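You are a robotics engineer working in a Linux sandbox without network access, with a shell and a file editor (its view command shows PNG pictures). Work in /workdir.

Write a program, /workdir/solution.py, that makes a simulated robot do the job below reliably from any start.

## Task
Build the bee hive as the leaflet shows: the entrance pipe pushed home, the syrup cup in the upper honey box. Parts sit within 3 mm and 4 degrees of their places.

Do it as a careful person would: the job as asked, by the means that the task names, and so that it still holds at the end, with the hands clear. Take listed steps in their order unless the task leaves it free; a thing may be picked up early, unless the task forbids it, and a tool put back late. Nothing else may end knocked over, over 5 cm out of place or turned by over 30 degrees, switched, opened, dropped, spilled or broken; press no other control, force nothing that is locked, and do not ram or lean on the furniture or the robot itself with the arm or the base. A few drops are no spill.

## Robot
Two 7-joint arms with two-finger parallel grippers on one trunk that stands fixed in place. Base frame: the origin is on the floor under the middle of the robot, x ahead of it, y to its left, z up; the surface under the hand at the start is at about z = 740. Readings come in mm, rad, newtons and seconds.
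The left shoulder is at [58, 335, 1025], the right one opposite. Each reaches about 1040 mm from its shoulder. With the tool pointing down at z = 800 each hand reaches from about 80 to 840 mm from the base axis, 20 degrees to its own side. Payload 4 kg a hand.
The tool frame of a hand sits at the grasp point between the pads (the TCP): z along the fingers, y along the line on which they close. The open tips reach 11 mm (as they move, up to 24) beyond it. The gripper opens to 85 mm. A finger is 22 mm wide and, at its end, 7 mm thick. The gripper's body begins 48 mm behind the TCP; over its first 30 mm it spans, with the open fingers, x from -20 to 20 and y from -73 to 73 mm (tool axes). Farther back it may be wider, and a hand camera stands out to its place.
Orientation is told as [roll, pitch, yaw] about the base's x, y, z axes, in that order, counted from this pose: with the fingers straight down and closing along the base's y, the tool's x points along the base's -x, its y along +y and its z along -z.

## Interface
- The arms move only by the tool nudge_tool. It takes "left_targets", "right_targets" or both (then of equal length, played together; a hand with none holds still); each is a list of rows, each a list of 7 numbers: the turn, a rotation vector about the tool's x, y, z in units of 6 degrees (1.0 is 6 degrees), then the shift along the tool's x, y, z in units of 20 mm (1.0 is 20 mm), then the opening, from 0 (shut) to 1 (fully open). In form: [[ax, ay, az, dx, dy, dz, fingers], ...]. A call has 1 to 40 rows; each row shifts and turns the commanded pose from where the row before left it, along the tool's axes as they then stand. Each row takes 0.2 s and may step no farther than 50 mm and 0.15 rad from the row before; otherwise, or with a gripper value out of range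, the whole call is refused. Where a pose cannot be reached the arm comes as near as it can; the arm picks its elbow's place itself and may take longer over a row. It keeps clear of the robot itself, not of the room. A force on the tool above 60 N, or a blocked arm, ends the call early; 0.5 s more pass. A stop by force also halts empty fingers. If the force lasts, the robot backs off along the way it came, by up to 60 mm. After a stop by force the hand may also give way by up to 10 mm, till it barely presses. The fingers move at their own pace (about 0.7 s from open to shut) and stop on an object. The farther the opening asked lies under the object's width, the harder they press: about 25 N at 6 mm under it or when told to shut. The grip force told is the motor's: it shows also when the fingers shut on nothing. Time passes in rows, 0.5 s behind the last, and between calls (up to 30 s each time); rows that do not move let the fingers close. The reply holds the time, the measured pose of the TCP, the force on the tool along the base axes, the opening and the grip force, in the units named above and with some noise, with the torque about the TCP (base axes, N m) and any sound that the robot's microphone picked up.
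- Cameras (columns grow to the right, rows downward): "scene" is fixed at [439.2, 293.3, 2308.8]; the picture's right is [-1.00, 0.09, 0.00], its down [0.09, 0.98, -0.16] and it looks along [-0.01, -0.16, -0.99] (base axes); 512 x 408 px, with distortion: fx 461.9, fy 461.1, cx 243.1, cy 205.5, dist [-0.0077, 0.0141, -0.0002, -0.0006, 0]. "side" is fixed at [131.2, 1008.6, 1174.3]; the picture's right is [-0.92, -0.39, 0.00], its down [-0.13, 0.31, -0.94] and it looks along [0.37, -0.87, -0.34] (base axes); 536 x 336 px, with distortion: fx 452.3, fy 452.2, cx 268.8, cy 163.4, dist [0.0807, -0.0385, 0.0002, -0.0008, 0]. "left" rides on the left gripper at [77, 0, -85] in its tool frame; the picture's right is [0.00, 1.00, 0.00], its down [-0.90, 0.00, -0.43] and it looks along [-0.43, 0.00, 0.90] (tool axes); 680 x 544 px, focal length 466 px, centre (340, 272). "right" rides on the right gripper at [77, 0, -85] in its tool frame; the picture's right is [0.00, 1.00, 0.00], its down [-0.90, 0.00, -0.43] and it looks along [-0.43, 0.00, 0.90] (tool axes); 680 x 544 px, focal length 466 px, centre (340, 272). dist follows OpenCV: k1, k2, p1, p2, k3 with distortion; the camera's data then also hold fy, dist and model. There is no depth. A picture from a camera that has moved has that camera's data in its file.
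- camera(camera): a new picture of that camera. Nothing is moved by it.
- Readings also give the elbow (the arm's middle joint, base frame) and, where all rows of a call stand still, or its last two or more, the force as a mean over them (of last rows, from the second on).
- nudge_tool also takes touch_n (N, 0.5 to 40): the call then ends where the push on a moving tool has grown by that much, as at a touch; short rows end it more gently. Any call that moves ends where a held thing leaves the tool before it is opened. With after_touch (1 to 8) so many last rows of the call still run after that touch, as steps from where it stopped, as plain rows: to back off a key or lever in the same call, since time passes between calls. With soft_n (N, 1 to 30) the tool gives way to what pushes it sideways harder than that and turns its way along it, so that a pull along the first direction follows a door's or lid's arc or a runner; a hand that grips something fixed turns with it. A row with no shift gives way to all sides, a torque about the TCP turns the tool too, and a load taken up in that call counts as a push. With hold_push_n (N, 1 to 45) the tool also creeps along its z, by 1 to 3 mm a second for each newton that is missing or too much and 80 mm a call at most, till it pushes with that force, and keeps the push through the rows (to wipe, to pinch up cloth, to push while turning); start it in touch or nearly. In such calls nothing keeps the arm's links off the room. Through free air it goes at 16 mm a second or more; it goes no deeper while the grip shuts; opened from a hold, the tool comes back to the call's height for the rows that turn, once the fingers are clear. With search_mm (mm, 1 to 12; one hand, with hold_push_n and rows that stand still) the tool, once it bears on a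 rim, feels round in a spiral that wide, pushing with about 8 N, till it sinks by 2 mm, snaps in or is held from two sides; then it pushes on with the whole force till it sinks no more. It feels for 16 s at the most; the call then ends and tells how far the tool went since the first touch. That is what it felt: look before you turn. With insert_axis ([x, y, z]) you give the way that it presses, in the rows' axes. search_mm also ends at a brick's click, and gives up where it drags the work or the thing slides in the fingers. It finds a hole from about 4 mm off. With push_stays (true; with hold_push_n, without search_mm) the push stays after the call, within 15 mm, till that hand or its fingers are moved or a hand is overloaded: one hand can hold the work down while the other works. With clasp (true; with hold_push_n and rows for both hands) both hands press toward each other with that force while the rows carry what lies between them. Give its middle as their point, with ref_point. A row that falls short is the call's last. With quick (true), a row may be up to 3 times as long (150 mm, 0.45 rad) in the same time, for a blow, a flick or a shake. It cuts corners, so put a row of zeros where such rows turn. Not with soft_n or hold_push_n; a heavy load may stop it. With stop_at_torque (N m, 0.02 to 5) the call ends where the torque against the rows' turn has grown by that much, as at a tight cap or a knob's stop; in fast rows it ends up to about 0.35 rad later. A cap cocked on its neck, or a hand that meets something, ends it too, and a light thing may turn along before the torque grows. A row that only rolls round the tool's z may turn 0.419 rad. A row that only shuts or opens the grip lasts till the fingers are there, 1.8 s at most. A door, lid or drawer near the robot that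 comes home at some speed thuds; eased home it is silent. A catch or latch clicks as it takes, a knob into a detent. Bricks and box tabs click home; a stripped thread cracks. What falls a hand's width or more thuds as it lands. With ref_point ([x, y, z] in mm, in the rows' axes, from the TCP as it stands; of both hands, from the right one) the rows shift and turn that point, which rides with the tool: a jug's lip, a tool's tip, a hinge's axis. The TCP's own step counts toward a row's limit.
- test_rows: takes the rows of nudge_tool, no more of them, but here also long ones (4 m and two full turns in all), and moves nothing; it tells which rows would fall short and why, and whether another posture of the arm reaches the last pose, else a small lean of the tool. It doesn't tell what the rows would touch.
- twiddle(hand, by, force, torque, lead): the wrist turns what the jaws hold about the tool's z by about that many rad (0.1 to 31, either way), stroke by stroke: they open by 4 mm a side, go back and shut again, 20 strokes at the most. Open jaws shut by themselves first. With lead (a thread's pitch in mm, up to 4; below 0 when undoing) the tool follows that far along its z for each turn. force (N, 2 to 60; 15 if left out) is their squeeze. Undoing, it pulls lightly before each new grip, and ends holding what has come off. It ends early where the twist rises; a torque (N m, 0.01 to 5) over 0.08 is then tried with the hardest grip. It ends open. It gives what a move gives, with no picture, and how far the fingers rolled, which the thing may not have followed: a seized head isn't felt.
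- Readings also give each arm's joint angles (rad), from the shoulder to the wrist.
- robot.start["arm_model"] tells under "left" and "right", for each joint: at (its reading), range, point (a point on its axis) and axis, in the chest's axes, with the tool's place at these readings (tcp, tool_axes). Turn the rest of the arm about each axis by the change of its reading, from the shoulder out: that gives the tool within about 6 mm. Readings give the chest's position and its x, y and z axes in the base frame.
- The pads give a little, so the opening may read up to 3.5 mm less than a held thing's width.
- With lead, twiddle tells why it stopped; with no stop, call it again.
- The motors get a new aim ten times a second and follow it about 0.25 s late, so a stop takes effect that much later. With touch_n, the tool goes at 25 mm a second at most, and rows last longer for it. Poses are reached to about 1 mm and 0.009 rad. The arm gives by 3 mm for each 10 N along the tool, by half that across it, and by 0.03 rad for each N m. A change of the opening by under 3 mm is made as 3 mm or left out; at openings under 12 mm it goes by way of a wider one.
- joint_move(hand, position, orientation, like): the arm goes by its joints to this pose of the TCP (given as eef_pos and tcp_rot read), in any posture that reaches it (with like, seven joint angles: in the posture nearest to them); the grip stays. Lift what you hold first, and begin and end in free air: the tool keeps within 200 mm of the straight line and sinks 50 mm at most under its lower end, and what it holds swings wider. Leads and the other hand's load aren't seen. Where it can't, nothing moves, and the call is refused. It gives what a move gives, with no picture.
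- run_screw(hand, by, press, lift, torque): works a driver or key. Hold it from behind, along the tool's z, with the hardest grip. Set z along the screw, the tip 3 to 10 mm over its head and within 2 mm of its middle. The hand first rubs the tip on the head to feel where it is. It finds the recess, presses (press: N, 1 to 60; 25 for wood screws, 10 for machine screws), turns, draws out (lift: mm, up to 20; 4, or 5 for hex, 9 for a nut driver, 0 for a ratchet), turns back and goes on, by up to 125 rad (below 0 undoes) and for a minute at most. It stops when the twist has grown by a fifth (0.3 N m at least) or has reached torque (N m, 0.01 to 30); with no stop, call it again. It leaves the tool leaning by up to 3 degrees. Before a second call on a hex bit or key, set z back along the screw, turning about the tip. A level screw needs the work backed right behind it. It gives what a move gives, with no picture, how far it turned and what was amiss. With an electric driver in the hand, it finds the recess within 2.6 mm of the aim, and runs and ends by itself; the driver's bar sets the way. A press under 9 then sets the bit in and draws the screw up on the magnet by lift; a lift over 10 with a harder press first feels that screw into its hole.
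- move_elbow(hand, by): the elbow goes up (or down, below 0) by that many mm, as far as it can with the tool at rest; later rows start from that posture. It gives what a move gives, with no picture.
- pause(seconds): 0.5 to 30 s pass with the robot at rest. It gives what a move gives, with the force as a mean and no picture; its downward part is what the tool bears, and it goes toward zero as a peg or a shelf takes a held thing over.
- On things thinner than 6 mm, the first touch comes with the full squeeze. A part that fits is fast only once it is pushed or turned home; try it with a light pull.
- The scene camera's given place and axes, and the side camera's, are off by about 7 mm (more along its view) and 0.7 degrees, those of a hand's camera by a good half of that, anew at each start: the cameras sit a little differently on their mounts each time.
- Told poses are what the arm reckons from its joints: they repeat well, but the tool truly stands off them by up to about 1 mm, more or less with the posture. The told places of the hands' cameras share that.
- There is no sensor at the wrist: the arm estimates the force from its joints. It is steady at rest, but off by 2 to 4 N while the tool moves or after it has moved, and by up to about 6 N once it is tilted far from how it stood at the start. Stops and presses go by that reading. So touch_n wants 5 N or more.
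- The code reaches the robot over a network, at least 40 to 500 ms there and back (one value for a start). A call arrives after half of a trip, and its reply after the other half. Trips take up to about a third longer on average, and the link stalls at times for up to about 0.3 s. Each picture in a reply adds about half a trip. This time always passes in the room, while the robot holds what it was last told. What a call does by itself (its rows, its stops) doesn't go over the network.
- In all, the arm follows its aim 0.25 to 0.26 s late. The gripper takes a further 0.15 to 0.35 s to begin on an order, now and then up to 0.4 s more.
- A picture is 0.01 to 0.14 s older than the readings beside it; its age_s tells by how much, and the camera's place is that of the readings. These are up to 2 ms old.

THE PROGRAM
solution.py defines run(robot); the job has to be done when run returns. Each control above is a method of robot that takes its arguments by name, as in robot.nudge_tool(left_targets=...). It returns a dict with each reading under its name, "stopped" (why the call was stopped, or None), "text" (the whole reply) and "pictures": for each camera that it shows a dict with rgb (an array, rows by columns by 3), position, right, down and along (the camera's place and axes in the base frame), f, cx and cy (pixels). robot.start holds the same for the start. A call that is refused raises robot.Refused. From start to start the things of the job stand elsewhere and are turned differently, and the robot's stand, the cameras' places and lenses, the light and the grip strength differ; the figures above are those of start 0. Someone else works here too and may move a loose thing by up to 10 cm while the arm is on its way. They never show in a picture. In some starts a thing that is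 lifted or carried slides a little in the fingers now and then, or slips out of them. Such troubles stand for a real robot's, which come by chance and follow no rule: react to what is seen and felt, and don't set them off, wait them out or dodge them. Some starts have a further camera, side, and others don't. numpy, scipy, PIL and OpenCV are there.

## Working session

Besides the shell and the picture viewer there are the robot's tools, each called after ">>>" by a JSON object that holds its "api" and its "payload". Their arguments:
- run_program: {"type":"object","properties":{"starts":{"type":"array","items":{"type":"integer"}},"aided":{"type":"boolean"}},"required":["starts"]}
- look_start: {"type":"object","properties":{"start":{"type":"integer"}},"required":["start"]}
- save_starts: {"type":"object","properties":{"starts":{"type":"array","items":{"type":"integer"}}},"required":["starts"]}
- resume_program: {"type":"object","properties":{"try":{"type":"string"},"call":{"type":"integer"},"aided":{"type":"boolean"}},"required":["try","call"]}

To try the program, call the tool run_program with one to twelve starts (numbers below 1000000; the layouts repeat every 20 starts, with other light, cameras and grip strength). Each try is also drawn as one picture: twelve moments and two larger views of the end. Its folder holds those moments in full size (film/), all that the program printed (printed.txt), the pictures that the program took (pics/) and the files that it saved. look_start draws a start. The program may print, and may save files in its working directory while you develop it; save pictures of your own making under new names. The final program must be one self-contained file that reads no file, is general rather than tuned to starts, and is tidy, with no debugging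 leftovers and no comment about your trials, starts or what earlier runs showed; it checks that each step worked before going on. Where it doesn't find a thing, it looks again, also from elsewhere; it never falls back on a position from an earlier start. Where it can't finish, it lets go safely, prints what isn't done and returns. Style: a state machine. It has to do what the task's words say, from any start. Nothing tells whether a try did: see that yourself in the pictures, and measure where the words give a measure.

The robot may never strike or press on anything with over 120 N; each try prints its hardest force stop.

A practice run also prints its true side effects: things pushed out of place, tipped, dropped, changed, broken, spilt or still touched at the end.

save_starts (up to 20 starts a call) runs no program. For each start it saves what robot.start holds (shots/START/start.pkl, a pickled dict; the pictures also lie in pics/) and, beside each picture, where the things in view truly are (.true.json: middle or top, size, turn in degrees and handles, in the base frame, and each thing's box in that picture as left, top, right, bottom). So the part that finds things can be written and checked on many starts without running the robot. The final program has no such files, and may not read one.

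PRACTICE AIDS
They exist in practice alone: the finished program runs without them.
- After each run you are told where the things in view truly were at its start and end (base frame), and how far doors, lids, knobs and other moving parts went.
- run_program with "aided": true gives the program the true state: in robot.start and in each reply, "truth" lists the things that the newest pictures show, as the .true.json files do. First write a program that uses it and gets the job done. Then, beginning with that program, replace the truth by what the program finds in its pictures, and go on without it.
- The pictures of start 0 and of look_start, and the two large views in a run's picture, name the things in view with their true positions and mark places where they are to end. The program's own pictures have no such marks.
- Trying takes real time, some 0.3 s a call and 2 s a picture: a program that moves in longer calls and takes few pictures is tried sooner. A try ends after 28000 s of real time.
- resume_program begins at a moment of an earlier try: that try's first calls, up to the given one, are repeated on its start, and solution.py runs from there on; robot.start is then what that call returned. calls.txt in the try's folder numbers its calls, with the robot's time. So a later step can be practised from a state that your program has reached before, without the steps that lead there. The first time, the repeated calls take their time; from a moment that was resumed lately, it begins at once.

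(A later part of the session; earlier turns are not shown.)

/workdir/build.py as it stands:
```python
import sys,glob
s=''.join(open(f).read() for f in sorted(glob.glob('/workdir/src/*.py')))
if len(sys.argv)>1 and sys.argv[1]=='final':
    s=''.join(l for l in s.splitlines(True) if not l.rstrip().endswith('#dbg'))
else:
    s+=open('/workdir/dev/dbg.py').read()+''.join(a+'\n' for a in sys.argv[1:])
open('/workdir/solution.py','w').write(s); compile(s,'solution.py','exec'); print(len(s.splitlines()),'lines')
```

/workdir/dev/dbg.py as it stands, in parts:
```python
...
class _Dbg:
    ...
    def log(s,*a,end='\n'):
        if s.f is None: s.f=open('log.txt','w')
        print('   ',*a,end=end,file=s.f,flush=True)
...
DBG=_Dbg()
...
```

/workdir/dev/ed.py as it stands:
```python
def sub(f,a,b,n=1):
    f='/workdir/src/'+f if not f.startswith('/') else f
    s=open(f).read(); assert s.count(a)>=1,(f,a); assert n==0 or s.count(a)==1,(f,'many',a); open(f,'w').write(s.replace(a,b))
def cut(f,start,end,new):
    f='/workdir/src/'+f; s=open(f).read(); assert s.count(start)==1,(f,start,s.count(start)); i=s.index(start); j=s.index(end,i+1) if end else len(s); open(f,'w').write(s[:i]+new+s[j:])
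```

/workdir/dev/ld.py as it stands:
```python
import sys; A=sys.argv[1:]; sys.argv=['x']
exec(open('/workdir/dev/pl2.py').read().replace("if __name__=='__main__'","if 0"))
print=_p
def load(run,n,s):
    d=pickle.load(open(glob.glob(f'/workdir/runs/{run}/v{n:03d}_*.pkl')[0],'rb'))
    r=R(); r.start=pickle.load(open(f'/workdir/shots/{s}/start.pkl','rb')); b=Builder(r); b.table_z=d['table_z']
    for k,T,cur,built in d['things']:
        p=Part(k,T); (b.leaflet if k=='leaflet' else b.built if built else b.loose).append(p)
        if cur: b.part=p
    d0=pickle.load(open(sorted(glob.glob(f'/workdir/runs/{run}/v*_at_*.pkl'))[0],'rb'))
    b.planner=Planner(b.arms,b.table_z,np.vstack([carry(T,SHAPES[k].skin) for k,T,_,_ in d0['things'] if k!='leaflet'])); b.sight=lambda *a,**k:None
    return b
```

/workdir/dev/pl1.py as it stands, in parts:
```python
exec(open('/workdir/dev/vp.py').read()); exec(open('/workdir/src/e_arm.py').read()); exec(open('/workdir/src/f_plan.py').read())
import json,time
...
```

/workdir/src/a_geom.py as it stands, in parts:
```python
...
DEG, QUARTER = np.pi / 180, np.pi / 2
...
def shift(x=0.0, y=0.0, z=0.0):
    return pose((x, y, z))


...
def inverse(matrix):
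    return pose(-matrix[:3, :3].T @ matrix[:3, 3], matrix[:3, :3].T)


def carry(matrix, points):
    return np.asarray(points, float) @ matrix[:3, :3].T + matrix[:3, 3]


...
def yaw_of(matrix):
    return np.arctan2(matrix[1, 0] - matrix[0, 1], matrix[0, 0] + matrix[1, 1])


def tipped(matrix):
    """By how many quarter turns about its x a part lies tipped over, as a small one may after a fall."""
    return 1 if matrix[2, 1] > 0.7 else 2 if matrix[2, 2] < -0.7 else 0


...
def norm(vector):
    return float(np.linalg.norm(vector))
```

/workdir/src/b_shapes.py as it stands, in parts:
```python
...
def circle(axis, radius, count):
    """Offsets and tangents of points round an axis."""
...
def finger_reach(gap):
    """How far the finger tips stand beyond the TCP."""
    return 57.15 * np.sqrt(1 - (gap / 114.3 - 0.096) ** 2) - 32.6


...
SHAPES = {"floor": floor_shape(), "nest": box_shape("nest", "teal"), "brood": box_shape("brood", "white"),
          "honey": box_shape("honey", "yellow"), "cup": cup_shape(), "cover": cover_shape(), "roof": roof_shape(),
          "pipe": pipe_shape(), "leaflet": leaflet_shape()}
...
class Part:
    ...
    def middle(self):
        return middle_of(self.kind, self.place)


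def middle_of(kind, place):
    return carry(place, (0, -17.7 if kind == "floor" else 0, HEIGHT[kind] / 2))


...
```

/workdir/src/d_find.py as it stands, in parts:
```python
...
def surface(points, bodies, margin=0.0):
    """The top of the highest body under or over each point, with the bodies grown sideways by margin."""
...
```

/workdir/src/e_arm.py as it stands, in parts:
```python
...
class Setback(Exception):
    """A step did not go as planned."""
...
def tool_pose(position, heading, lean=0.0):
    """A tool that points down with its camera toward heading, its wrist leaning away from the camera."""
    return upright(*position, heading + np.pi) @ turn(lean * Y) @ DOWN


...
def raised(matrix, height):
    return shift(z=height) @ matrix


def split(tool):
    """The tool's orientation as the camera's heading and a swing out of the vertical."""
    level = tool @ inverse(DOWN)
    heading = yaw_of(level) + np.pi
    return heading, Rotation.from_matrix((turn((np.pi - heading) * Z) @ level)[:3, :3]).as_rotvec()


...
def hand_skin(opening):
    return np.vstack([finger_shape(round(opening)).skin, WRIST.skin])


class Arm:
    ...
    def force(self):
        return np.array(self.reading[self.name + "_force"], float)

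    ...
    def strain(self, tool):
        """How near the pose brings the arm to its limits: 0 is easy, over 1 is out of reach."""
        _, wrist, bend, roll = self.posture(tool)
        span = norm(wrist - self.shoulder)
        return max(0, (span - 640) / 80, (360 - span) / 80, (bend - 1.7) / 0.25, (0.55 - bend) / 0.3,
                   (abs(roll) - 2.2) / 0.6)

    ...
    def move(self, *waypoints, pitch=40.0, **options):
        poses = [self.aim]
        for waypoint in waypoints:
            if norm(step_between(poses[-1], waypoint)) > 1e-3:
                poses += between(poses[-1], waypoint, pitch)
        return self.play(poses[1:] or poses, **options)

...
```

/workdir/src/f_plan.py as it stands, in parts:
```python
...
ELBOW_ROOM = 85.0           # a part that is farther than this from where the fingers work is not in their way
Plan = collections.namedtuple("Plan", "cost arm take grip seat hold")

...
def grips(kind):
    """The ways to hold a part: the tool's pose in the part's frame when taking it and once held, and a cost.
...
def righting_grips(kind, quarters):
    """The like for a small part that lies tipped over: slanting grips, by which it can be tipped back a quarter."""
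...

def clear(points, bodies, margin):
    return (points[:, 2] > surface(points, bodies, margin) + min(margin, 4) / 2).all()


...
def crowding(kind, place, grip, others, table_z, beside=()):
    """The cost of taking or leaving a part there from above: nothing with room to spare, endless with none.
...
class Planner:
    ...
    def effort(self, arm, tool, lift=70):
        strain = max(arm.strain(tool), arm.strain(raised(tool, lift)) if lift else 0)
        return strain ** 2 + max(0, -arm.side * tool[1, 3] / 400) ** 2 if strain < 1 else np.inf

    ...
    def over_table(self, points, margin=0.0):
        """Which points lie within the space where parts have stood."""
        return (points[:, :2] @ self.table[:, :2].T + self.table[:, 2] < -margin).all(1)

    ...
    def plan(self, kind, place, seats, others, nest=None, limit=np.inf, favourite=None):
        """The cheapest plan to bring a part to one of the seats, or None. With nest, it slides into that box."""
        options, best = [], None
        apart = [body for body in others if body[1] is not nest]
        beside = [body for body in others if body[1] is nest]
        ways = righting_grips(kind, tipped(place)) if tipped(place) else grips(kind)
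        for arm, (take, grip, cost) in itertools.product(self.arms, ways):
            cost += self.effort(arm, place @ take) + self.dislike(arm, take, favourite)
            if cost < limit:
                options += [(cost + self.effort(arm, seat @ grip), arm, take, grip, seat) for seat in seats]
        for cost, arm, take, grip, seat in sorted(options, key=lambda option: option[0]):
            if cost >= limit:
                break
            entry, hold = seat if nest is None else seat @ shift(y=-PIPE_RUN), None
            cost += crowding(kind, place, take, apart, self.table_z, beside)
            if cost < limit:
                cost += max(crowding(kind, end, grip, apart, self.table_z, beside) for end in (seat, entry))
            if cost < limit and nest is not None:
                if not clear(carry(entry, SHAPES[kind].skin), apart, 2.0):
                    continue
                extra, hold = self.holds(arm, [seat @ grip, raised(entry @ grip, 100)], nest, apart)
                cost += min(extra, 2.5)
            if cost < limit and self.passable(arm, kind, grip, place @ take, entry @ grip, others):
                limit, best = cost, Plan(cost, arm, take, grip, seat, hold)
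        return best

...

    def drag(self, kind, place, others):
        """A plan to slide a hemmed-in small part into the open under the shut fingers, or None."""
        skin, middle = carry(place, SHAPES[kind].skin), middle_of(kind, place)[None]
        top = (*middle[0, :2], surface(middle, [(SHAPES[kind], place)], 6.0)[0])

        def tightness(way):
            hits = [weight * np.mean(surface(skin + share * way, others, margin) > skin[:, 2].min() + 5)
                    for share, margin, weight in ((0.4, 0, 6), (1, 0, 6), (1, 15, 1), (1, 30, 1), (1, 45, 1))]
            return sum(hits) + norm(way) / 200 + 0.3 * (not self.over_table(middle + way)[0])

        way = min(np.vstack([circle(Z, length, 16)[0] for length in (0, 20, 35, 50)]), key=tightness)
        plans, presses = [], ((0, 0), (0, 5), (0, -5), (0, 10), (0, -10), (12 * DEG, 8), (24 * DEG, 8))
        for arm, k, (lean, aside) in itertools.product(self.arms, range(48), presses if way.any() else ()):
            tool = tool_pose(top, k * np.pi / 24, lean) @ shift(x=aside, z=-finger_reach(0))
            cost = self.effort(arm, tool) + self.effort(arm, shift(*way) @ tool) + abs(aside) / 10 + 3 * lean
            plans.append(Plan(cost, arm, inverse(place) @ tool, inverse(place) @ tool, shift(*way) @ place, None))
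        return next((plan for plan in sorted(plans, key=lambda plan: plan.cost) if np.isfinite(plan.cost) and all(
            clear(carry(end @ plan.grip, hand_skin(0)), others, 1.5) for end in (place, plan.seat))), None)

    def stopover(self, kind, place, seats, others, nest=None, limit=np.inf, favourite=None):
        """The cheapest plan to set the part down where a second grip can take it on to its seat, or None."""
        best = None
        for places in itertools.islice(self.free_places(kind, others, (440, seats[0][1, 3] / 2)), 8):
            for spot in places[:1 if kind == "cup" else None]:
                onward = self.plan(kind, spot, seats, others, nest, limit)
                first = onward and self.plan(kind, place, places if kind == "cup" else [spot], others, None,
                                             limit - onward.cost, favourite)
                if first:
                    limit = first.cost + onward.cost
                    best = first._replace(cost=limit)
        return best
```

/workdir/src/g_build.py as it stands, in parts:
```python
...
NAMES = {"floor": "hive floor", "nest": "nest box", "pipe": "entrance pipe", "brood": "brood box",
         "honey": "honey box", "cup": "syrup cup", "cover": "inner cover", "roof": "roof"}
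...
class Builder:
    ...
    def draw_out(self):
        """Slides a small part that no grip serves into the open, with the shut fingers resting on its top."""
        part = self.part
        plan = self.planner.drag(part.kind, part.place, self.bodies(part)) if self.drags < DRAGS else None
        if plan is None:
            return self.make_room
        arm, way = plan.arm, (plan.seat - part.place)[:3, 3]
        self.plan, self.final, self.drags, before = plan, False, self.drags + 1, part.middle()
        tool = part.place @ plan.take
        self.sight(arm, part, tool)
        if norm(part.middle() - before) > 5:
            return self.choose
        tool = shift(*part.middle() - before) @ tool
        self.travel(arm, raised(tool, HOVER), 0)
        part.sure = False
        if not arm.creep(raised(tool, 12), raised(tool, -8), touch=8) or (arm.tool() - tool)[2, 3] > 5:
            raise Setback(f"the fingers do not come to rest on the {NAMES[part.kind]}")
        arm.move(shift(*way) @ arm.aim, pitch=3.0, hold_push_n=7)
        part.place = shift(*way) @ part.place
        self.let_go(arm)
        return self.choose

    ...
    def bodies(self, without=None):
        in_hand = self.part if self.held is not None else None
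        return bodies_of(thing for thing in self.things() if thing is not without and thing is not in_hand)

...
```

```bash
cd /workdir && for s in 16 7 2; do awk '/hem side/{f=1} /no grip/{if(f)exit} f' runs/041_start$s/log.txt | grep -v '^\s*$' | cut -c1-190 | grep -v "chest\|search\|^right_\|^left_" | tail -32; echo ------; done
```

```text
    PRINT hem side 1
== inspect pipe t=168.9 call=63 cpu=31
    pic 21 at_pipe right call=65
    fit pipe [0.0 -0.1 -0.0 0.0 0.0 0.1] sup 0.85 p 0.85 n 111 true-est [1.3 1.0 0.2] yaw 0.2 tilt 0
    PRINT hem side 1
== pick pipe t=174.3 call=65 cpu=31
    pic 22 over_pipe right call=67
    fit pipe [-0.4 0.0 0.0 0.0 -0.0 -0.1] sup 0.75 p 0.75 n 100 true-est [1.5 1.3 0.1] yaw 0.3 tilt 0
    gap 24.2 F [1. 0. 2.] [0.9 -0.4 -0.3 0.1 0.1 0.1]
    pic 23 held_pipe right call=75
    inhand pipe [-0.4 0.0 0.4 -0.1 0.9 -0.1] sup 0.71 n 106 true-est [1.5 0.7 0.4] yaw 0.2 tilt 0
== bring pipe t=191.1 call=75 cpu=31
    lane 34 37 290
    pic 24 held_pipe right call=77
    inhand pipe [-1.3 0.0 1.0 0.0 1.3 0.1] sup 0.67 n 106 true-est [1.1 1.8 2.6] yaw -0.5 tilt 1
== put_down pipe t=200.4 call=77 cpu=32
== release pipe t=207.2 call=80 cpu=32
== choose pipe t=212.3 call=83 cpu=32
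    pic 25 at_pipe left call=86
    fit pipe [-0.0 0.2 0.0 -0.0 -0.0 0.0] sup 0.74 p 0.74 n 111 true-est [-0.0 0.5 0.1] yaw 0.3 tilt 0
== draw_out pipe t=225.1 call=86 cpu=32
    pic 26 at_pipe left call=88
    fit pipe [0.0 0.0 0.0 -0.0 -0.0 0.2] sup 0.81 p 0.81 n 117 true-est [-0.1 -0.4 0.1] yaw -0.4 tilt 0
    STOP left stopped in row 6 (left hand): the force on the tool changed by as much as was asked; the commanded pose now lies on the row's line, as far along as the tool got
    : [441.9, 203.8, 1147.0]
== choose pipe t=252.4 call=96 cpu=33
    pic 27 at_pipe left call=98
    fit pipe [-0.0 -0.1 0.0 0.0 0.0 -0.0] sup 0.73 p 0.73 n 129 true-est [-0.1 0.5 0.1] yaw -0.6 tilt 0
== draw_out pipe t=254.9 call=98 cpu=72
== make_room pipe t=254.9 call=98 cpu=73
------
    inhand pipe [0.3 -0.0 0.3 0.1 0.4 -0.1] sup 0.69 n 97 true-est [0.6 -0.8 -0.8] yaw -179.4 tilt 179
== put_down pipe t=206.1 call=97 cpu=42
== release pipe t=211.5 call=100 cpu=42
== choose pipe t=215.6 call=103 cpu=42
    pic 30 at_pipe left call=106
    fit pipe [0.0 0.0 -0.0 0.0 0.0 0.1] sup 0.88 p 0.88 n 101 true-est [0.2 -0.5 -1.3] yaw 179.8 tilt 180
== draw_out pipe t=218.5 call=106 cpu=42
    pic 31 at_pipe left call=108
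    fit pipe [0.1 0.0 0.0 0.0 0.0 0.1] sup 0.82 p 0.82 n 125 true-est [-0.2 -0.1 -1.4] yaw 179.9 tilt 180
    STOP left stopped in row 6 (left hand): the force on the tool changed by as much as was asked; the commanded pose now lies on the row's line, as far along as the tool got
    : [389.1, 349.2, 1286.9]
== choose pipe t=241.8 call=116 cpu=43
    pic 32 at_pipe left call=119
    fit pipe [0.4 0.1 0.1 0.0 -0.0 0.1] sup 0.78 p 0.78 n 134 true-est [0.3 -0.4 -1.4] yaw -179.6 tilt 180
== draw_out pipe t=244.3 call=119 cpu=70
    pic 33 at_pipe left call=121
    fit pipe [0.1 0.0 0.0 0.0 -0.0 0.1] sup 0.83 p 0.83 n 128 true-est [0.4 -0.2 -1.4] yaw -179.4 tilt 180
    STOP left stopped in row 6 (left hand): the force on the tool changed by as much as was asked; the commanded pose now lies on the row's line, as far along as the tool got
    STOP left stopped in row 8 (left hand): the force on the tool passed its limit at 60 N (the readings are from after the stop); the commanded pose is now the measured one
== choose pipe t=287.2 call=128 cpu=71
    pic 34 at_pipe left call=131
    fit pipe [0.4 -0.0 0.0 0.0 -0.0 0.1] sup 0.82 p 0.82 n 139 true-est [0.3 -0.5 -1.4] yaw -179.7 tilt 180
== draw_out pipe t=289.8 call=131 cpu=99
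    pic 35 at_pipe left call=133
    fit pipe [0.1 0.0 0.0 0.0 -0.0 0.1] sup 0.84 p 0.84 n 130 true-est [0.3 -0.1 -1.4] yaw -179.7 tilt 180
    STOP left stopped in row 6 (left hand): the force on the tool changed by as much as was asked; the commanded pose now lies on the row's line, as far along as the tool got
    : [407.4, 323.0, 1262.9]
== choose pipe t=336.3 call=141 cpu=100
    pic 36 at_pipe left call=144
    fit pipe [0.0 0.0 0.0 0.0 -0.0 0.0] sup 0.85 p 0.85 n 130 true-est [0.4 -0.1 -1.4] yaw -179.8 tilt 180
== draw_out pipe t=339.3 call=144 cpu=123
== make_room pipe t=339.3 call=144 cpu=123
------
== pick pipe t=156.4 call=66 cpu=35
    pic 22 over_pipe right call=68
    fit pipe [0.1 0.0 -0.2 0.0 -0.0 0.0] sup 0.83 p 0.83 n 96 true-est [0.6 0.6 0.1] yaw 0.2 tilt 0
    gap 24.1 F [-0.  0.  0.] [0.2 -0.2 -0.1 0.1 0.2 0.0]
    pic 23 held_pipe right call=76
    inhand pipe [0.4 0.4 0.4 -0.1 -1.5 -0.1] sup 0.65 n 74 true-est [1.0 0.6 0.3] yaw 0.1 tilt 0
== bring pipe t=169.7 call=76 cpu=35
    lane 26 29 399
    pic 24 held_pipe right call=78
    inhand pipe [0.1 0.3 0.6 -0.0 0.2 -0.0] sup 0.72 n 73 true-est [0.7 -1.0 -0.6] yaw 0.3 tilt 2
== put_down pipe t=177.0 call=78 cpu=35
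== release pipe t=182.4 call=81 cpu=35
== choose pipe t=186.5 call=84 cpu=35
    pic 25 at_pipe left call=87
    fit pipe [-0.2 0.0 0.0 0.0 0.0 -0.2] sup 0.81 p 0.81 n 118 true-est [-0.0 -0.3 -0.1] yaw 0.1 tilt 0
== draw_out pipe t=197.6 call=87 cpu=36
    pic 26 at_pipe left call=89
    fit pipe [-0.2 0.1 0.0 0.0 0.0 -0.2] sup 0.75 p 0.75 n 128 true-est [-0.1 -0.5 -0.1] yaw -0.1 tilt 0
    STOP left stopped in row 7 (left hand): the force on the tool changed by as much as was asked; the commanded pose now lies on the row's line, as far along as the tool got
== choose pipe t=218.0 call=96 cpu=36
    pic 27 at_pipe left call=99
    fit pipe [-0.2 0.0 0.1 0.0 -0.0 0.1] sup 0.79 p 0.79 n 128 true-est [0.3 -0.2 -0.1] yaw -0.2 tilt 0
== draw_out pipe t=220.5 call=99 cpu=62
    pic 28 at_pipe left call=101
    fit pipe [-0.2 -0.0 0.1 0.0 -0.0 0.1] sup 0.76 p 0.76 n 126 true-est [0.4 -0.6 -0.1] yaw -0.2 tilt 0
    : [372.1, 248.0, 1295.0]
    STOP left stopped in row 6 (left hand): the force on the tool changed by as much as was asked; the commanded pose now lies on the row's line, as far along as the tool got
== choose pipe t=264.9 call=109 cpu=63
    pic 29 at_pipe left call=112
    fit pipe [-0.1 0.0 0.0 0.0 0.0 0.1] sup 0.83 p 0.83 n 130 true-est [0.3 -0.2 -0.1] yaw 0.7 tilt 0
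== draw_out pipe t=267.4 call=112 cpu=88
== make_room pipe t=267.4 call=112 cpu=88
------
```

```bash
cd /workdir && python3 dev/vv.py 041_start7 33 34 36 && cat > /tmp/t1.py <<'E'
exec(open('/workdir/dev/ld.py').read())
for run,n,s in (('041_start7',33,7),('041_start7',35,7),('041_start2',28,2)):
    b=load(run,n,s); p=b.part
    pl=b.planner.drag('pipe',p.place,b.bodies(p)); t=p.place@pl.take; print(pl.cost,pl.arm.name,(pl.seat-p.place)[:3,3].round(),t[:3,3].round(),np.round(split(t)[0]/DEG),np.round(split(t)[1]/DEG),p.place[:3,3].round(),yaw_of(p.place)/DEG, carry(inverse(b.built[1].place),p.middle()).round(1))
E
OMP_NUM_THREADS=1 python3 /tmp/t1.py
```

```text
1.0273051408656755 left [ 49. -10.   0.] [617. 160. 789.] 7.0 [ 0.  0. -0.] [607. 159. 741.] -174.3617334872394 [-9.  82.4 -9.3]
0.0 left [34. -7.  0.] [615. 154. 789.] 7.0 [-0. -0.  0.] [615. 154. 741.] -176.26500753161162 [-3.5 89.3 -9.3]
0.5 left [ 42. -28.   0.] [535.  29. 787.] 7.0 [-0.  0.  0.] [530.  28. 740.] 9.190284303397366 [-23.1  86.2 -10.4]
```

View /tmp/m.png

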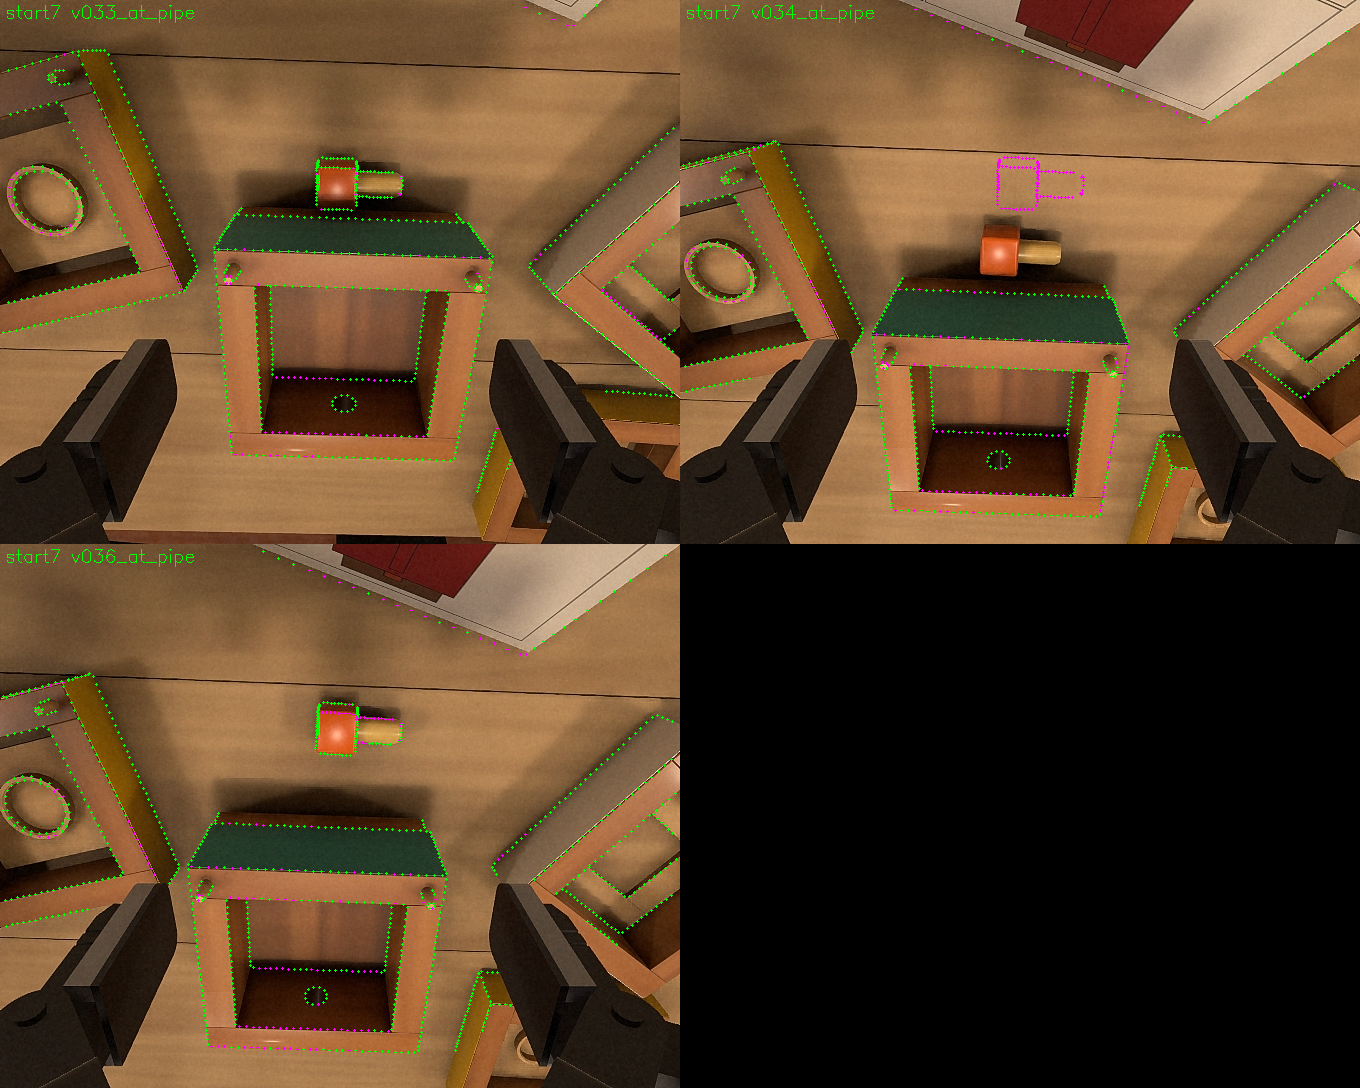

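```bash
cd /workdir && python3 - <<'E'
exec(open('dev/ed.py').read())
cut('f_plan.py','    def drag(self','    def stopover(self','''    def within_grasp(self, kind, place, others):
        """Whether some hand can take the part there with ease."""
        costs = ((cost + min(self.effort(arm, place @ take) for arm in self.arms), take)
                 for take, _, cost in grips_at(kind, place) if cost < 0.6)
        return any(cost < 1 and cost + crowding(kind, place, take, others, self.table_z) < 1 for cost, take in costs)

    def drag(self, kind, place, others):
        """A plan to slide a hemmed-in small part into the open under the shut fingers, or None."""
        skin, middle, presses = carry(place, SHAPES[kind].skin), middle_of(kind, place)[None], []
        top = (*middle[0, :2], surface(middle, [(SHAPES[kind], place)], 6.0)[0])
        for arm, k, (lean, aside) in itertools.product(self.arms, range(48), PRESSES):
            tool = tool_pose(top, k * np.pi / 24, lean * DEG) @ shift(x=aside, z=-finger_reach(0))
            cost = self.effort(arm, tool) + abs(aside) / 5 + lean / 20
            if np.isfinite(cost) and clear(carry(tool, hand_skin(0)), others, 1.5):
                presses.append((cost, arm, tool))
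        ways = np.vstack([circle(Z, length, 16)[0] for length in range(20, 121, 20)])
        ways = sorted(ways, key=lambda way: norm(way) * (1 if self.over_table(middle + way)[0] else 3))
        for way in ways if presses and not self.within_grasp(kind, place, others) else ():
            stages = np.linspace(0, way, 7)[1:, None]
            if (surface(np.vstack(skin + stages), others) < skin[:, 2].min() + 5).all() \\
                    and self.over_table(middle + way, -40.0)[0] \\
                    and self.within_grasp(kind, shift(*way) @ place, others):
                for cost, arm, tool in sorted(presses, key=lambda press: press[0]):
                    if arm.strain(shift(*way) @ tool) < 1 \\
                            and clear(np.vstack(carry(tool, hand_skin(0)) + stages), others, 1.5):
                        return Plan(cost, arm, inverse(place) @ tool, None, shift(*way) @ place, None)
        return None

''')
sub('f_plan.py','''        ways = righting_grips(kind, tipped(place)) if tipped(place) else grips(kind)
        for arm, (take, grip, cost) in itertools.product(self.arms, ways):
''','''        for arm, (take, grip, cost) in itertools.product(self.arms, grips_at(kind, place)):
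''')
sub('f_plan.py','''def clear(points''','''def grips_at(kind, place):
    return righting_grips(kind, tipped(place)) if tipped(place) else grips(kind)


def clear(points''')
sub('f_plan.py','''Plan = collections''','''PRESSES = ((0, 0), (0, 4), (0, -4), (0, 9), (0, -9), (12, 8), (24, 8))      # lean and offset of fingers that drag
Plan = collections''')
sub('g_build.py','''        arm.move(shift(*way) @ arm.aim, pitch=3.0, hold_push_n=7)
        part.place = shift(*way) @ part.place
''','''        arm.move(shift(*way - Z) @ arm.aim, pitch=2.0, touch_n=20)
        DBG.log("dragged", way.round(), (arm.tool() - tool)[:3, 3].round(1), arm.force())  #dbg
        part.place = shift(*(arm.tool() - tool)[:2, 3]) @ part.place
''')
sub('g_build.py','''            raise Setback(f"the fingers do not come to rest on the {NAMES[part.kind]}")
''','''            raise Setback(f"the fingers do not come to rest on the {NAMES[part.kind]}")
        DBG.log("pressed", (arm.tool() - tool)[:3, 3].round(1), arm.force())  #dbg
''')
E
cat > /tmp/t1.py <<'E'
exec(open('/workdir/dev/ld.py').read())
for run,n,s in (('038_start109',100,109),('041_start7',33,7),('041_start7',35,7),('041_start2',28,2),('041_start2',30,2),('041_start16',28,16)):
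    b=load(run,n,s); p=[q for q in b.loose if q.kind=='pipe'][0]; t0=time.time()
    pl=b.planner.drag('pipe',p.place,b.bodies(p)); print(round(time.time()-t0,1),end=' ')
    if not pl: print(None,p.place[:3,3].round(), carry(inverse(b.built[1].place),p.middle()).round(1)); continue
    t=p.place@pl.take; print(round(pl.cost,2),pl.arm.name,(pl.seat-p.place)[:3,3].round(),t[:3,3].round(),np.round(split(t)[0]/DEG),np.round(split(t)[1]/DEG),p.place[:3,3].round(),round(yaw_of(p.place)/DEG), carry(inverse(b.built[1].place),p.middle()).round(1))
E
OMP_NUM_THREADS=1 python3 /tmp/t1.py
```

```text
1.0 0.0 right [ 33. -22.   0.] [535. -72. 788.] 360.0 [-0. -0.  0.] [535. -72. 740.] -157 [ -54.3 -116.5  -10.5]
1.1 2.06 left [ 59. -12.   0.] [616. 160. 789.] 188.0 [0. 0. 0.] [607. 159. 741.] -174 [-9.  82.4 -9.3]
1.2 0.24 left [ 59. -12.   0.] [615. 154. 789.] 188.0 [ 0. -0.  0.] [615. 154. 741.] -176 [-3.5 89.3 -9.3]
1.2 0.8 left [ 59. -12.   0.] [534.  28. 787.] 7.0 [-0.  0.  0.] [530.  28. 740.] 9 [-23.1  86.2 -10.4]
0.8 0.0 left [20. -4.  0.] [570.   2. 787.] 360.0 [-0.  0.  0.] [570.   2. 740.] 9 [  8.8 121.7 -10.4]
0.1 None [708.  26. 740.] [-83.3 -28.5 -10. ]
```

```bash
cd /workdir && python3 build.py "hem()"
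```

```text
2174 lines
```

>>> {"api": "run_program", "payload": {"starts": [7,2,12], "aided": true}}

```text
start 7: the program ran to its end; ended at 318 s after 156 calls; force stops 0; side effects: none; picture: runs/042_start7/film.png
truly, at the start (base frame, mm): hive floor middle [508.0, 141.0, 757.0], turned -85.0 degrees; nest box middle [384.0, 323.0, 771.0], turned 171.0 degrees; brood box middle [589.0, -59.0, 766.0], turned -121.0 degrees; honey box middle [411.0, -52.0, 762.0], turned -178.0 degrees; honey box middle [575.0, 324.0, 762.0], turned -69.0 degrees; syrup cup middle [432.0, 475.0, 752.0], turned -115.0 degrees; inner cover middle [650.0, 591.0, 750.0], turned 63.0 degrees; hive roof middle [581.0, -305.0, 772.0], turned -162.0 degrees; entrance pipe middle [410.0, -250.0, 752.0], turned -13.0 degrees
truly, at the end (base frame, mm): hive floor middle [511.0, 141.0, 757.0], turned -84.0 degrees; nest box middle [529.0, 142.0, 793.0], turned -84.0 degrees; brood box middle [589.0, -59.0, 766.0], turned -121.0 degrees; honey box middle [411.0, -52.0, 762.0], turned -178.0 degrees; honey box middle [575.0, 324.0, 762.0], turned -69.0 degrees; syrup cup middle [432.0, 475.0, 752.0], turned -115.0 degrees; inner cover middle [650.0, 591.0, 750.0], turned 63.0 degrees; hive roof middle [581.0, -305.0, 772.0], turned -162.0 degrees; entrance pipe middle [465.0, 135.0, 785.0], turned -84.0 degrees
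The hive is built.

start 2: the program ran to its end; ended at 336 s after 160 calls; force stops 0; side effects: none; picture: runs/042_start2/film.png
truly, at the start (base frame, mm): hive floor middle [431.0, -11.0, 757.0], turned -81.0 degrees; nest box middle [401.0, 165.0, 771.0], turned -173.0 degrees; brood box middle [556.0, -206.0, 766.0], turned -14.0 degrees; honey box middle [389.0, -228.0, 762.0], turned -84.0 degrees; honey box middle [579.0, 221.0, 762.0], turned -170.0 degrees; syrup cup middle [283.0, 194.0, 752.0], turned 29.0 degrees; inner cover middle [539.0, 396.0, 750.0], turned -153.0 degrees; hive roof middle [547.0, -446.0, 772.0], turned 90.0 degrees; entrance pipe middle [373.0, -372.0, 752.0], turned 72.0 degrees; hive leaflet middle [804.0, 7.0, 873.0], turned -92.0 degrees
truly, at the end (base frame, mm): hive floor middle [434.0, -11.0, 757.0], turned -81.0 degrees; nest box middle [452.0, -8.0, 793.0], turned -81.0 degrees; brood box middle [556.0, -206.0, 766.0], turned -14.0 degrees; honey box middle [389.0, -228.0, 762.0], turned -84.0 degrees; honey box middle [579.0, 221.0, 762.0], turned -170.0 degrees; syrup cup middle [283.0, 194.0, 752.0], turned 29.0 degrees; inner cover middle [539.0, 396.0, 750.0], turned -153.0 degrees; hive roof middle [547.0, -446.0, 772.0], turned 90.0 degrees; entrance pipe middle [388.0, -18.0, 785.0], turned -81.0 degrees
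The hive is built.

start 12: the program ran to its end; ended at 447 s after 194 calls; force stops 0; side effects: none; picture: runs/042_start12/film.png
truly, at the start (base frame, mm): hive floor middle [462.0, 82.0, 757.0], turned -92.0 degrees; nest box middle [319.0, 241.0, 771.0], turned -84.0 degrees; brood box middle [550.0, -97.0, 766.0], turned -84.0 degrees; honey box middle [370.0, -128.0, 762.0], turned 33.0 degrees; honey box middle [496.0, 276.0, 762.0], turned -62.0 degrees; syrup cup middle [288.0, 460.0, 752.0], turned 7.0 degrees; inner cover middle [632.0, 484.0, 750.0], turned -161.0 degrees; hive roof middle [462.0, -354.0, 772.0], turned 26.0 degrees; entrance pipe middle [319.0, -277.0, 752.0], turned 17.0 degrees; hive leaflet middle [781.0, 136.0, 873.0], turned -86.0 degrees
truly, at the end (base frame, mm): hive floor middle [462.0, 82.0, 757.0], turned -92.0 degrees; nest box middle [481.0, 82.0, 793.0], turned -92.0 degrees; brood box middle [550.0, -97.0, 766.0], turned -84.0 degrees; honey box middle [370.0, -128.0, 762.0], turned 33.0 degrees; honey box middle [496.0, 276.0, 762.0], turned -62.0 degrees; syrup cup middle [288.0, 460.0, 752.0], turned 7.0 degrees; inner cover middle [632.0, 484.0, 750.0], turned -161.0 degrees; hive roof middle [462.0, -354.0, 772.0], turned 26.0 degrees; entrance pipe middle [416.0, 83.0, 785.0], turned -91.0 degrees
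Setback: the entrance pipe is not where it was
The hive is built.
```

```bash
cd /workdir && grep -h "hem side\|pressed\|dragged\|limit\|Setback" runs/042_*/log.txt | cut -c1-150; python3 build.py "hem('cup')"
```

```text
    PRINT hem side 0
    PRINT hem side 0
    pressed [-0.7 -1.  -1.9] [0.1 1.  2.2]
    dragged [-71.   2.   0.] [-72.3   1.8  -2.2] [1.3 0.5 1.1]
    PRINT Setback: the entrance pipe is not where it was
    pressed [-0.1  0.1 -1. ] [0.7 1.1 1.4]
    dragged [-17.  11.   0.] [-16.   11.4  -0.9] [ 2.7 -1.   3.2]
    PRINT hem side 0
    PRINT hem side 0
    pressed [ 1.4 -1.9  0.2] [ 0.  -0.1  2.3]
    dragged [-70. -11.   0.] [-69.4 -12.9  -0.4] [-0.4 -1.1  0.7]
    PRINT hem side 0
    PRINT hem side 0
    pressed [ 0.3 -0.7 -1.2] [-0.5  2.   0.2]
    dragged [-71.  -7.   0.] [-71.1  -7.5  -1.4] [ 1.3  0.4 -1.4]
2174 lines
```

>>> {"api": "run_program", "payload": {"starts": [7,2,5], "aided": true}}

```text
start 7: the program ran to its end; ended at 250 s after 127 calls; force stops 0; side effects: none; picture: runs/043_start7/film.png
truly, at the start (base frame, mm): hive floor middle [508.0, 141.0, 757.0], turned -85.0 degrees; nest box middle [384.0, 323.0, 771.0], turned 171.0 degrees; brood box middle [589.0, -59.0, 766.0], turned -121.0 degrees; honey box middle [411.0, -52.0, 762.0], turned -178.0 degrees; honey box middle [575.0, 324.0, 762.0], turned -69.0 degrees; syrup cup middle [432.0, 475.0, 752.0], turned -115.0 degrees; inner cover middle [650.0, 591.0, 750.0], turned 63.0 degrees; hive roof middle [581.0, -305.0, 772.0], turned -162.0 degrees; entrance pipe middle [410.0, -250.0, 752.0], turned -13.0 degrees
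truly, at the end (base frame, mm): hive floor middle [508.0, 141.0, 757.0], turned -85.0 degrees; nest box middle [384.0, 323.0, 771.0], turned 171.0 degrees; brood box middle [589.0, -59.0, 766.0], turned -121.0 degrees; honey box middle [411.0, -52.0, 762.0], turned -178.0 degrees; honey box middle [526.0, 143.0, 784.0], turned -85.0 degrees; syrup cup middle [527.0, 143.0, 778.0], turned 118.0 degrees; inner cover middle [650.0, 591.0, 750.0], turned 63.0 degrees; hive roof middle [581.0, -305.0, 772.0], turned -162.0 degrees; entrance pipe middle [410.0, -250.0, 752.0], turned -13.0 degrees
Not done: the entrance pipe is not quite home.

start 2: the program ran to its end; ended at 262 s after 128 calls; force stops 0; side effects: none; picture: runs/043_start2/film.png
truly, at the start (base frame, mm): hive floor middle [431.0, -11.0, 757.0], turned -81.0 degrees; nest box middle [401.0, 165.0, 771.0], turned -173.0 degrees; brood box middle [556.0, -206.0, 766.0], turned -14.0 degrees; honey box middle [389.0, -228.0, 762.0], turned -84.0 degrees; honey box middle [579.0, 221.0, 762.0], turned -170.0 degrees; syrup cup middle [283.0, 194.0, 752.0], turned 29.0 degrees; inner cover middle [539.0, 396.0, 750.0], turned -153.0 degrees; hive roof middle [547.0, -446.0, 772.0], turned 90.0 degrees; entrance pipe middle [373.0, -372.0, 752.0], turned 72.0 degrees; hive leaflet middle [804.0, 7.0, 873.0], turned -92.0 degrees
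truly, at the end (base frame, mm): hive floor middle [431.0, -11.0, 757.0], turned -81.0 degrees; nest box middle [401.0, 165.0, 771.0], turned -173.0 degrees; brood box middle [556.0, -206.0, 766.0], turned -14.0 degrees; honey box middle [449.0, -8.0, 784.0], turned -81.0 degrees; honey box middle [579.0, 221.0, 762.0], turned -170.0 degrees; syrup cup middle [450.0, -8.0, 778.0], turned 93.0 degrees; inner cover middle [539.0, 396.0, 750.0], turned -153.0 degrees; hive roof middle [547.0, -446.0, 772.0], turned 90.0 degrees; entrance pipe middle [373.0, -372.0, 752.0], turned 72.0 degrees
Not done: the entrance pipe is not quite home.

start 5: the program ran to its end; ended at 260 s after 132 calls; force stops 0; side effects: none; picture: runs/043_start5/film.png
truly, at the start (base frame, mm): hive floor middle [611.0, 47.0, 757.0], turned -88.0 degrees; nest box middle [500.0, 260.0, 771.0], turned 148.0 degrees; brood box middle [704.0, -149.0, 766.0], turned 24.0 degrees; honey box middle [510.0, -121.0, 762.0], turned -112.0 degrees; honey box middle [717.0, 206.0, 762.0], turned 96.0 degrees; syrup cup middle [542.0, 469.0, 752.0], turned -154.0 degrees; inner cover middle [800.0, 388.0, 750.0], turned 126.0 degrees; hive roof middle [653.0, -385.0, 772.0], turned 40.0 degrees; entrance pipe middle [493.0, -392.0, 752.0], turned -154.0 degrees
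truly, at the end (base frame, mm): hive floor middle [611.0, 47.0, 757.0], turned -88.0 degrees; nest box middle [500.0, 260.0, 771.0], turned 148.0 degrees; brood box middle [704.0, -149.0, 766.0], turned 24.0 degrees; honey box middle [510.0, -121.0, 762.0], turned -112.0 degrees; honey box middle [629.0, 48.0, 784.0], turned -88.0 degrees; syrup cup middle [629.0, 48.0, 778.0], turned -79.0 degrees; inner cover middle [800.0, 388.0, 750.0], turned 126.0 degrees; hive roof middle [653.0, -385.0, 772.0], turned 40.0 degrees; entrance pipe middle [493.0, -392.0, 752.0], turned -154.0 degrees
Setback: the left hand falls short of its place
Setback: the left hand falls short of its place
Not done: the entrance pipe is not quite home.
```

```bash
cd /workdir && grep -h "hem side\|pressed\|dragged\|limit\|Setback" runs/043_*/log.txt | cut -c1-150
```

```text
    PRINT hem side 0
    PRINT hem side 0
    pressed [ 1.7 -1.  -0.3] [0.4 0.5 1.6]
    dragged [-65. -10.   0.] [-62.1 -10.4  -1. ] [0.  0.2 1.2]
    PRINT hem side 0
    PRINT hem side 0
    PRINT Setback: the left hand falls short of its place
    PRINT Setback: the left hand falls short of its place
    PRINT hem side 1
    PRINT hem side 1
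    pressed [ 0.5 -0.6 -1.2] [-0.7  0.5 -1. ]
    dragged [  6. -66.   0.] [  6.5 -64.6  -1. ] [ 0.7  1.7 -0.9]
```

```bash
cd /workdir; for r in 042_start7 042_start2 042_start12 043_start7 043_start2 043_start5; do echo "-- $r"; awk '/hem side/{f=1} /== brace|== set_down/{if(f)exit} f' runs/$r/log.txt | grep "search\|dragged\|Setback\|out of reach" | cut -c1-170; done
```

```text
-- 042_start7
    search pipe [(array([ 408., -261.,  742.]), np.float64(1.35))]
    search pipe [(array([675., 165., 743.]), np.float64(1.01))]
    search pipe [(array([674., 166., 743.]), np.float64(1.09))]
    dragged [-71.  -7.   0.] [-71.1  -7.5  -1.4] [ 1.3  0.4 -1.4]
    search pipe [(array([666., 165., 743.]), np.float64(0.97))]
    search pipe [(array([666., 165., 742.]), np.float64(1.33))]
-- 042_start2
    search pipe [(array([ 384., -377.,  740.]), np.float64(1.22))]
    search pipe [(array([595.,  40., 740.]), np.float64(0.95))]
    search pipe [(array([595.,  40., 740.]), np.float64(0.96))]
    dragged [-70. -11.   0.] [-69.4 -12.9  -0.4] [-0.4 -1.1  0.7]
    search pipe [(array([588.,  38., 742.]), np.float64(1.05))]
    search pipe [(array([588.,  38., 741.]), np.float64(1.2))]
-- 042_start12
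    search pipe [(array([ 323., -288.,  741.]), np.float64(0.8))]
    search pipe [(array([631., 116., 741.]), np.float64(1.46))]
    search pipe [(array([632., 115., 741.]), np.float64(0.93))]
    dragged [-71.   2.   0.] [-72.3   1.8  -2.2] [1.3 0.5 1.1]
    search pipe [(array([630., 116., 743.]), np.float64(1.03))]
    search pipe [(array([630., 116., 741.]), np.float64(1.41))]
    PRINT Setback: the entrance pipe is not where it was
    search pipe [(array([649., 186., 741.]), np.float64(1.01))]
    search pipe [(array([649., 187., 742.]), np.float64(1.06))]
    dragged [-17.  11.   0.] [-16.   11.4  -0.9] [ 2.7 -1.   3.2]
    search pipe [(array([633., 198., 742.]), np.float64(1.07))]
    search pipe [(array([633., 198., 741.]), np.float64(1.35))]
-- 043_start7
    search cup [(array([432., 475., 741.]), np.float64(1.42))]
    search cup [(array([498., 292., 741.]), np.float64(1.51))]
    search cup [(array([498., 292., 741.]), np.float64(1.59))]
    dragged [  6. -66.   0.] [  6.5 -64.6  -1. ] [ 0.7  1.7 -0.9]
    search cup [(array([499., 288., 741.]), np.float64(1.44))]
    search cup [(array([499., 288., 741.]), np.float64(1.42))]
-- 043_start2
    search cup [(array([283., 193., 739.]), np.float64(1.54))]
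    search cup [(array([593.,  41., 740.]), np.float64(1.29))]
    search cup [(array([593.,  41., 740.]), np.float64(1.21))]
    dragged [-65. -10.   0.] [-62.1 -10.4  -1. ] [0.  0.2 1.2]
    search cup [(array([571.,  37., 740.]), np.float64(1.55))]
    search cup [(array([571.,  36., 740.]), np.float64(1.37))]
-- 043_start5
    search cup [(array([542., 468., 741.]), np.float64(1.59))]
    search cup [(array([780.,  74., 741.]), np.float64(1.61))]
    search cup [(array([780.,  74., 740.]), np.float64(1.49))]
left hand out of reach, approached as far as the arm can: row 9 (row 9: joint 4 at its end (1 is at the shoulder); short by 5.0 mm and 0.122 rad)
left hand out of reach, approached as far as the arm can: row 1 (row 1: joint 4 at its end (1 is at the shoulder); short by 4.0 mm and 0.052 rad)
    PRINT Setback: the left hand falls short of its place
left hand out of reach, approached as far as the arm can: row 3 (row 3: joint 4 at its end (1 is at the shoulder); short by 8.0 mm and 0.0 rad)
left hand out of reach, approached as far as the arm can: row 2 (row 2: joint 4 at its end (1 is at the shoulder); short by 8.0 mm and 0.0 rad)
    PRINT Setback: the left hand falls short of its place
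left hand out of reach, approached as far as the arm can: row 1 (row 1: joint 4 at its end (1 is at the shoulder); short by 23.0 mm and 0.0 rad)
    search cup [(array([779.,  74., 740.]), np.float64(1.47))]
    search cup [(array([780.,  74., 740.]), np.float64(1.5))]
    search cup [(array([780.,  74., 740.]), np.float64(1.61))]
```

```bash
cd /workdir && python3 - <<'E'
exec(open('dev/ed.py').read())
sub('g_build.py','''        DBG.log("pressed",''','''        arm.move(raised(arm.aim, -2.5))
        DBG.log("pressed",''')
sub('g_build.py','shift(*way - Z) @ arm.aim','shift(*way) @ arm.aim')
E
python3 build.py "hem()"
```

```text
2175 lines
```

>>> {"api": "run_program", "payload": {"starts": [7,2,12], "aided": true}}

```text
start 7: the program ran to its end; ended at 377 s after 170 calls; force stops 0; side effects: none; picture: runs/044_start7/film.png
truly, at the start (base frame, mm): hive floor middle [508.0, 141.0, 757.0], turned -85.0 degrees; nest box middle [384.0, 323.0, 771.0], turned 171.0 degrees; brood box middle [589.0, -59.0, 766.0], turned -121.0 degrees; honey box middle [411.0, -52.0, 762.0], turned -178.0 degrees; honey box middle [575.0, 324.0, 762.0], turned -69.0 degrees; syrup cup middle [432.0, 475.0, 752.0], turned -115.0 degrees; inner cover middle [650.0, 591.0, 750.0], turned 63.0 degrees; hive roof middle [581.0, -305.0, 772.0], turned -162.0 degrees; entrance pipe middle [410.0, -250.0, 752.0], turned -13.0 degrees
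truly, at the end (base frame, mm): hive floor middle [514.0, 141.0, 757.0], turned -85.0 degrees; nest box middle [532.0, 143.0, 793.0], turned -85.0 degrees; brood box middle [589.0, -59.0, 766.0], turned -121.0 degrees; honey box middle [411.0, -52.0, 762.0], turned -178.0 degrees; honey box middle [575.0, 324.0, 762.0], turned -69.0 degrees; syrup cup middle [432.0, 475.0, 752.0], turned -115.0 degrees; inner cover middle [650.0, 591.0, 750.0], turned 63.0 degrees; hive roof middle [581.0, -305.0, 772.0], turned -162.0 degrees; entrance pipe middle [468.0, 136.0, 785.0], turned -85.0 degrees
The hive is built.

start 2: the program ran to its end; ended at 400 s after 186 calls; force stops 0; side effects: none; picture: runs/044_start2/film.png
truly, at the start (base frame, mm): hive floor middle [431.0, -11.0, 757.0], turned -81.0 degrees; nest box middle [401.0, 165.0, 771.0], turned -173.0 degrees; brood box middle [556.0, -206.0, 766.0], turned -14.0 degrees; honey box middle [389.0, -228.0, 762.0], turned -84.0 degrees; honey box middle [579.0, 221.0, 762.0], turned -170.0 degrees; syrup cup middle [283.0, 194.0, 752.0], turned 29.0 degrees; inner cover middle [539.0, 396.0, 750.0], turned -153.0 degrees; hive roof middle [547.0, -446.0, 772.0], turned 90.0 degrees; entrance pipe middle [373.0, -372.0, 752.0], turned 72.0 degrees; hive leaflet middle [804.0, 7.0, 873.0], turned -92.0 degrees
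truly, at the end (base frame, mm): hive floor middle [435.0, -11.0, 757.0], turned -81.0 degrees; nest box middle [452.0, -8.0, 793.0], turned -81.0 degrees; brood box middle [556.0, -206.0, 766.0], turned -14.0 degrees; honey box middle [389.0, -228.0, 762.0], turned -84.0 degrees; honey box middle [579.0, 221.0, 762.0], turned -170.0 degrees; syrup cup middle [283.0, 194.0, 752.0], turned 29.0 degrees; inner cover middle [539.0, 396.0, 750.0], turned -153.0 degrees; hive roof middle [547.0, -446.0, 772.0], turned 90.0 degrees; entrance pipe middle [389.0, -18.0, 785.0], turned -81.0 degrees
Setback: the nest box is not where it was
The hive is built.

start 12: the program ran to its end; ended at 412 s after 169 calls; force stops 0; side effects: none; picture: runs/044_start12/film.png
truly, at the start (base frame, mm): hive floor middle [462.0, 82.0, 757.0], turned -92.0 degrees; nest box middle [319.0, 241.0, 771.0], turned -84.0 degrees; brood box middle [550.0, -97.0, 766.0], turned -84.0 degrees; honey box middle [370.0, -128.0, 762.0], turned 33.0 degrees; honey box middle [496.0, 276.0, 762.0], turned -62.0 degrees; syrup cup middle [288.0, 460.0, 752.0], turned 7.0 degrees; inner cover middle [632.0, 484.0, 750.0], turned -161.0 degrees; hive roof middle [462.0, -354.0, 772.0], turned 26.0 degrees; entrance pipe middle [319.0, -277.0, 752.0], turned 17.0 degrees; hive leaflet middle [781.0, 136.0, 873.0], turned -86.0 degrees
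truly, at the end (base frame, mm): hive floor middle [464.0, 83.0, 757.0], turned -92.0 degrees; nest box middle [482.0, 82.0, 793.0], turned -92.0 degrees; brood box middle [550.0, -97.0, 766.0], turned -84.0 degrees; honey box middle [370.0, -128.0, 762.0], turned 33.0 degrees; honey box middle [496.0, 276.0, 762.0], turned -62.0 degrees; syrup cup middle [288.0, 460.0, 752.0], turned 7.0 degrees; inner cover middle [632.0, 484.0, 750.0], turned -161.0 degrees; hive roof middle [462.0, -354.0, 772.0], turned 26.0 degrees; entrance pipe middle [418.0, 85.0, 785.0], turned -92.0 degrees
The hive is built.
```

```bash
cd /workdir && python3 build.py "hem('cup')"
```

```text
2175 lines
```

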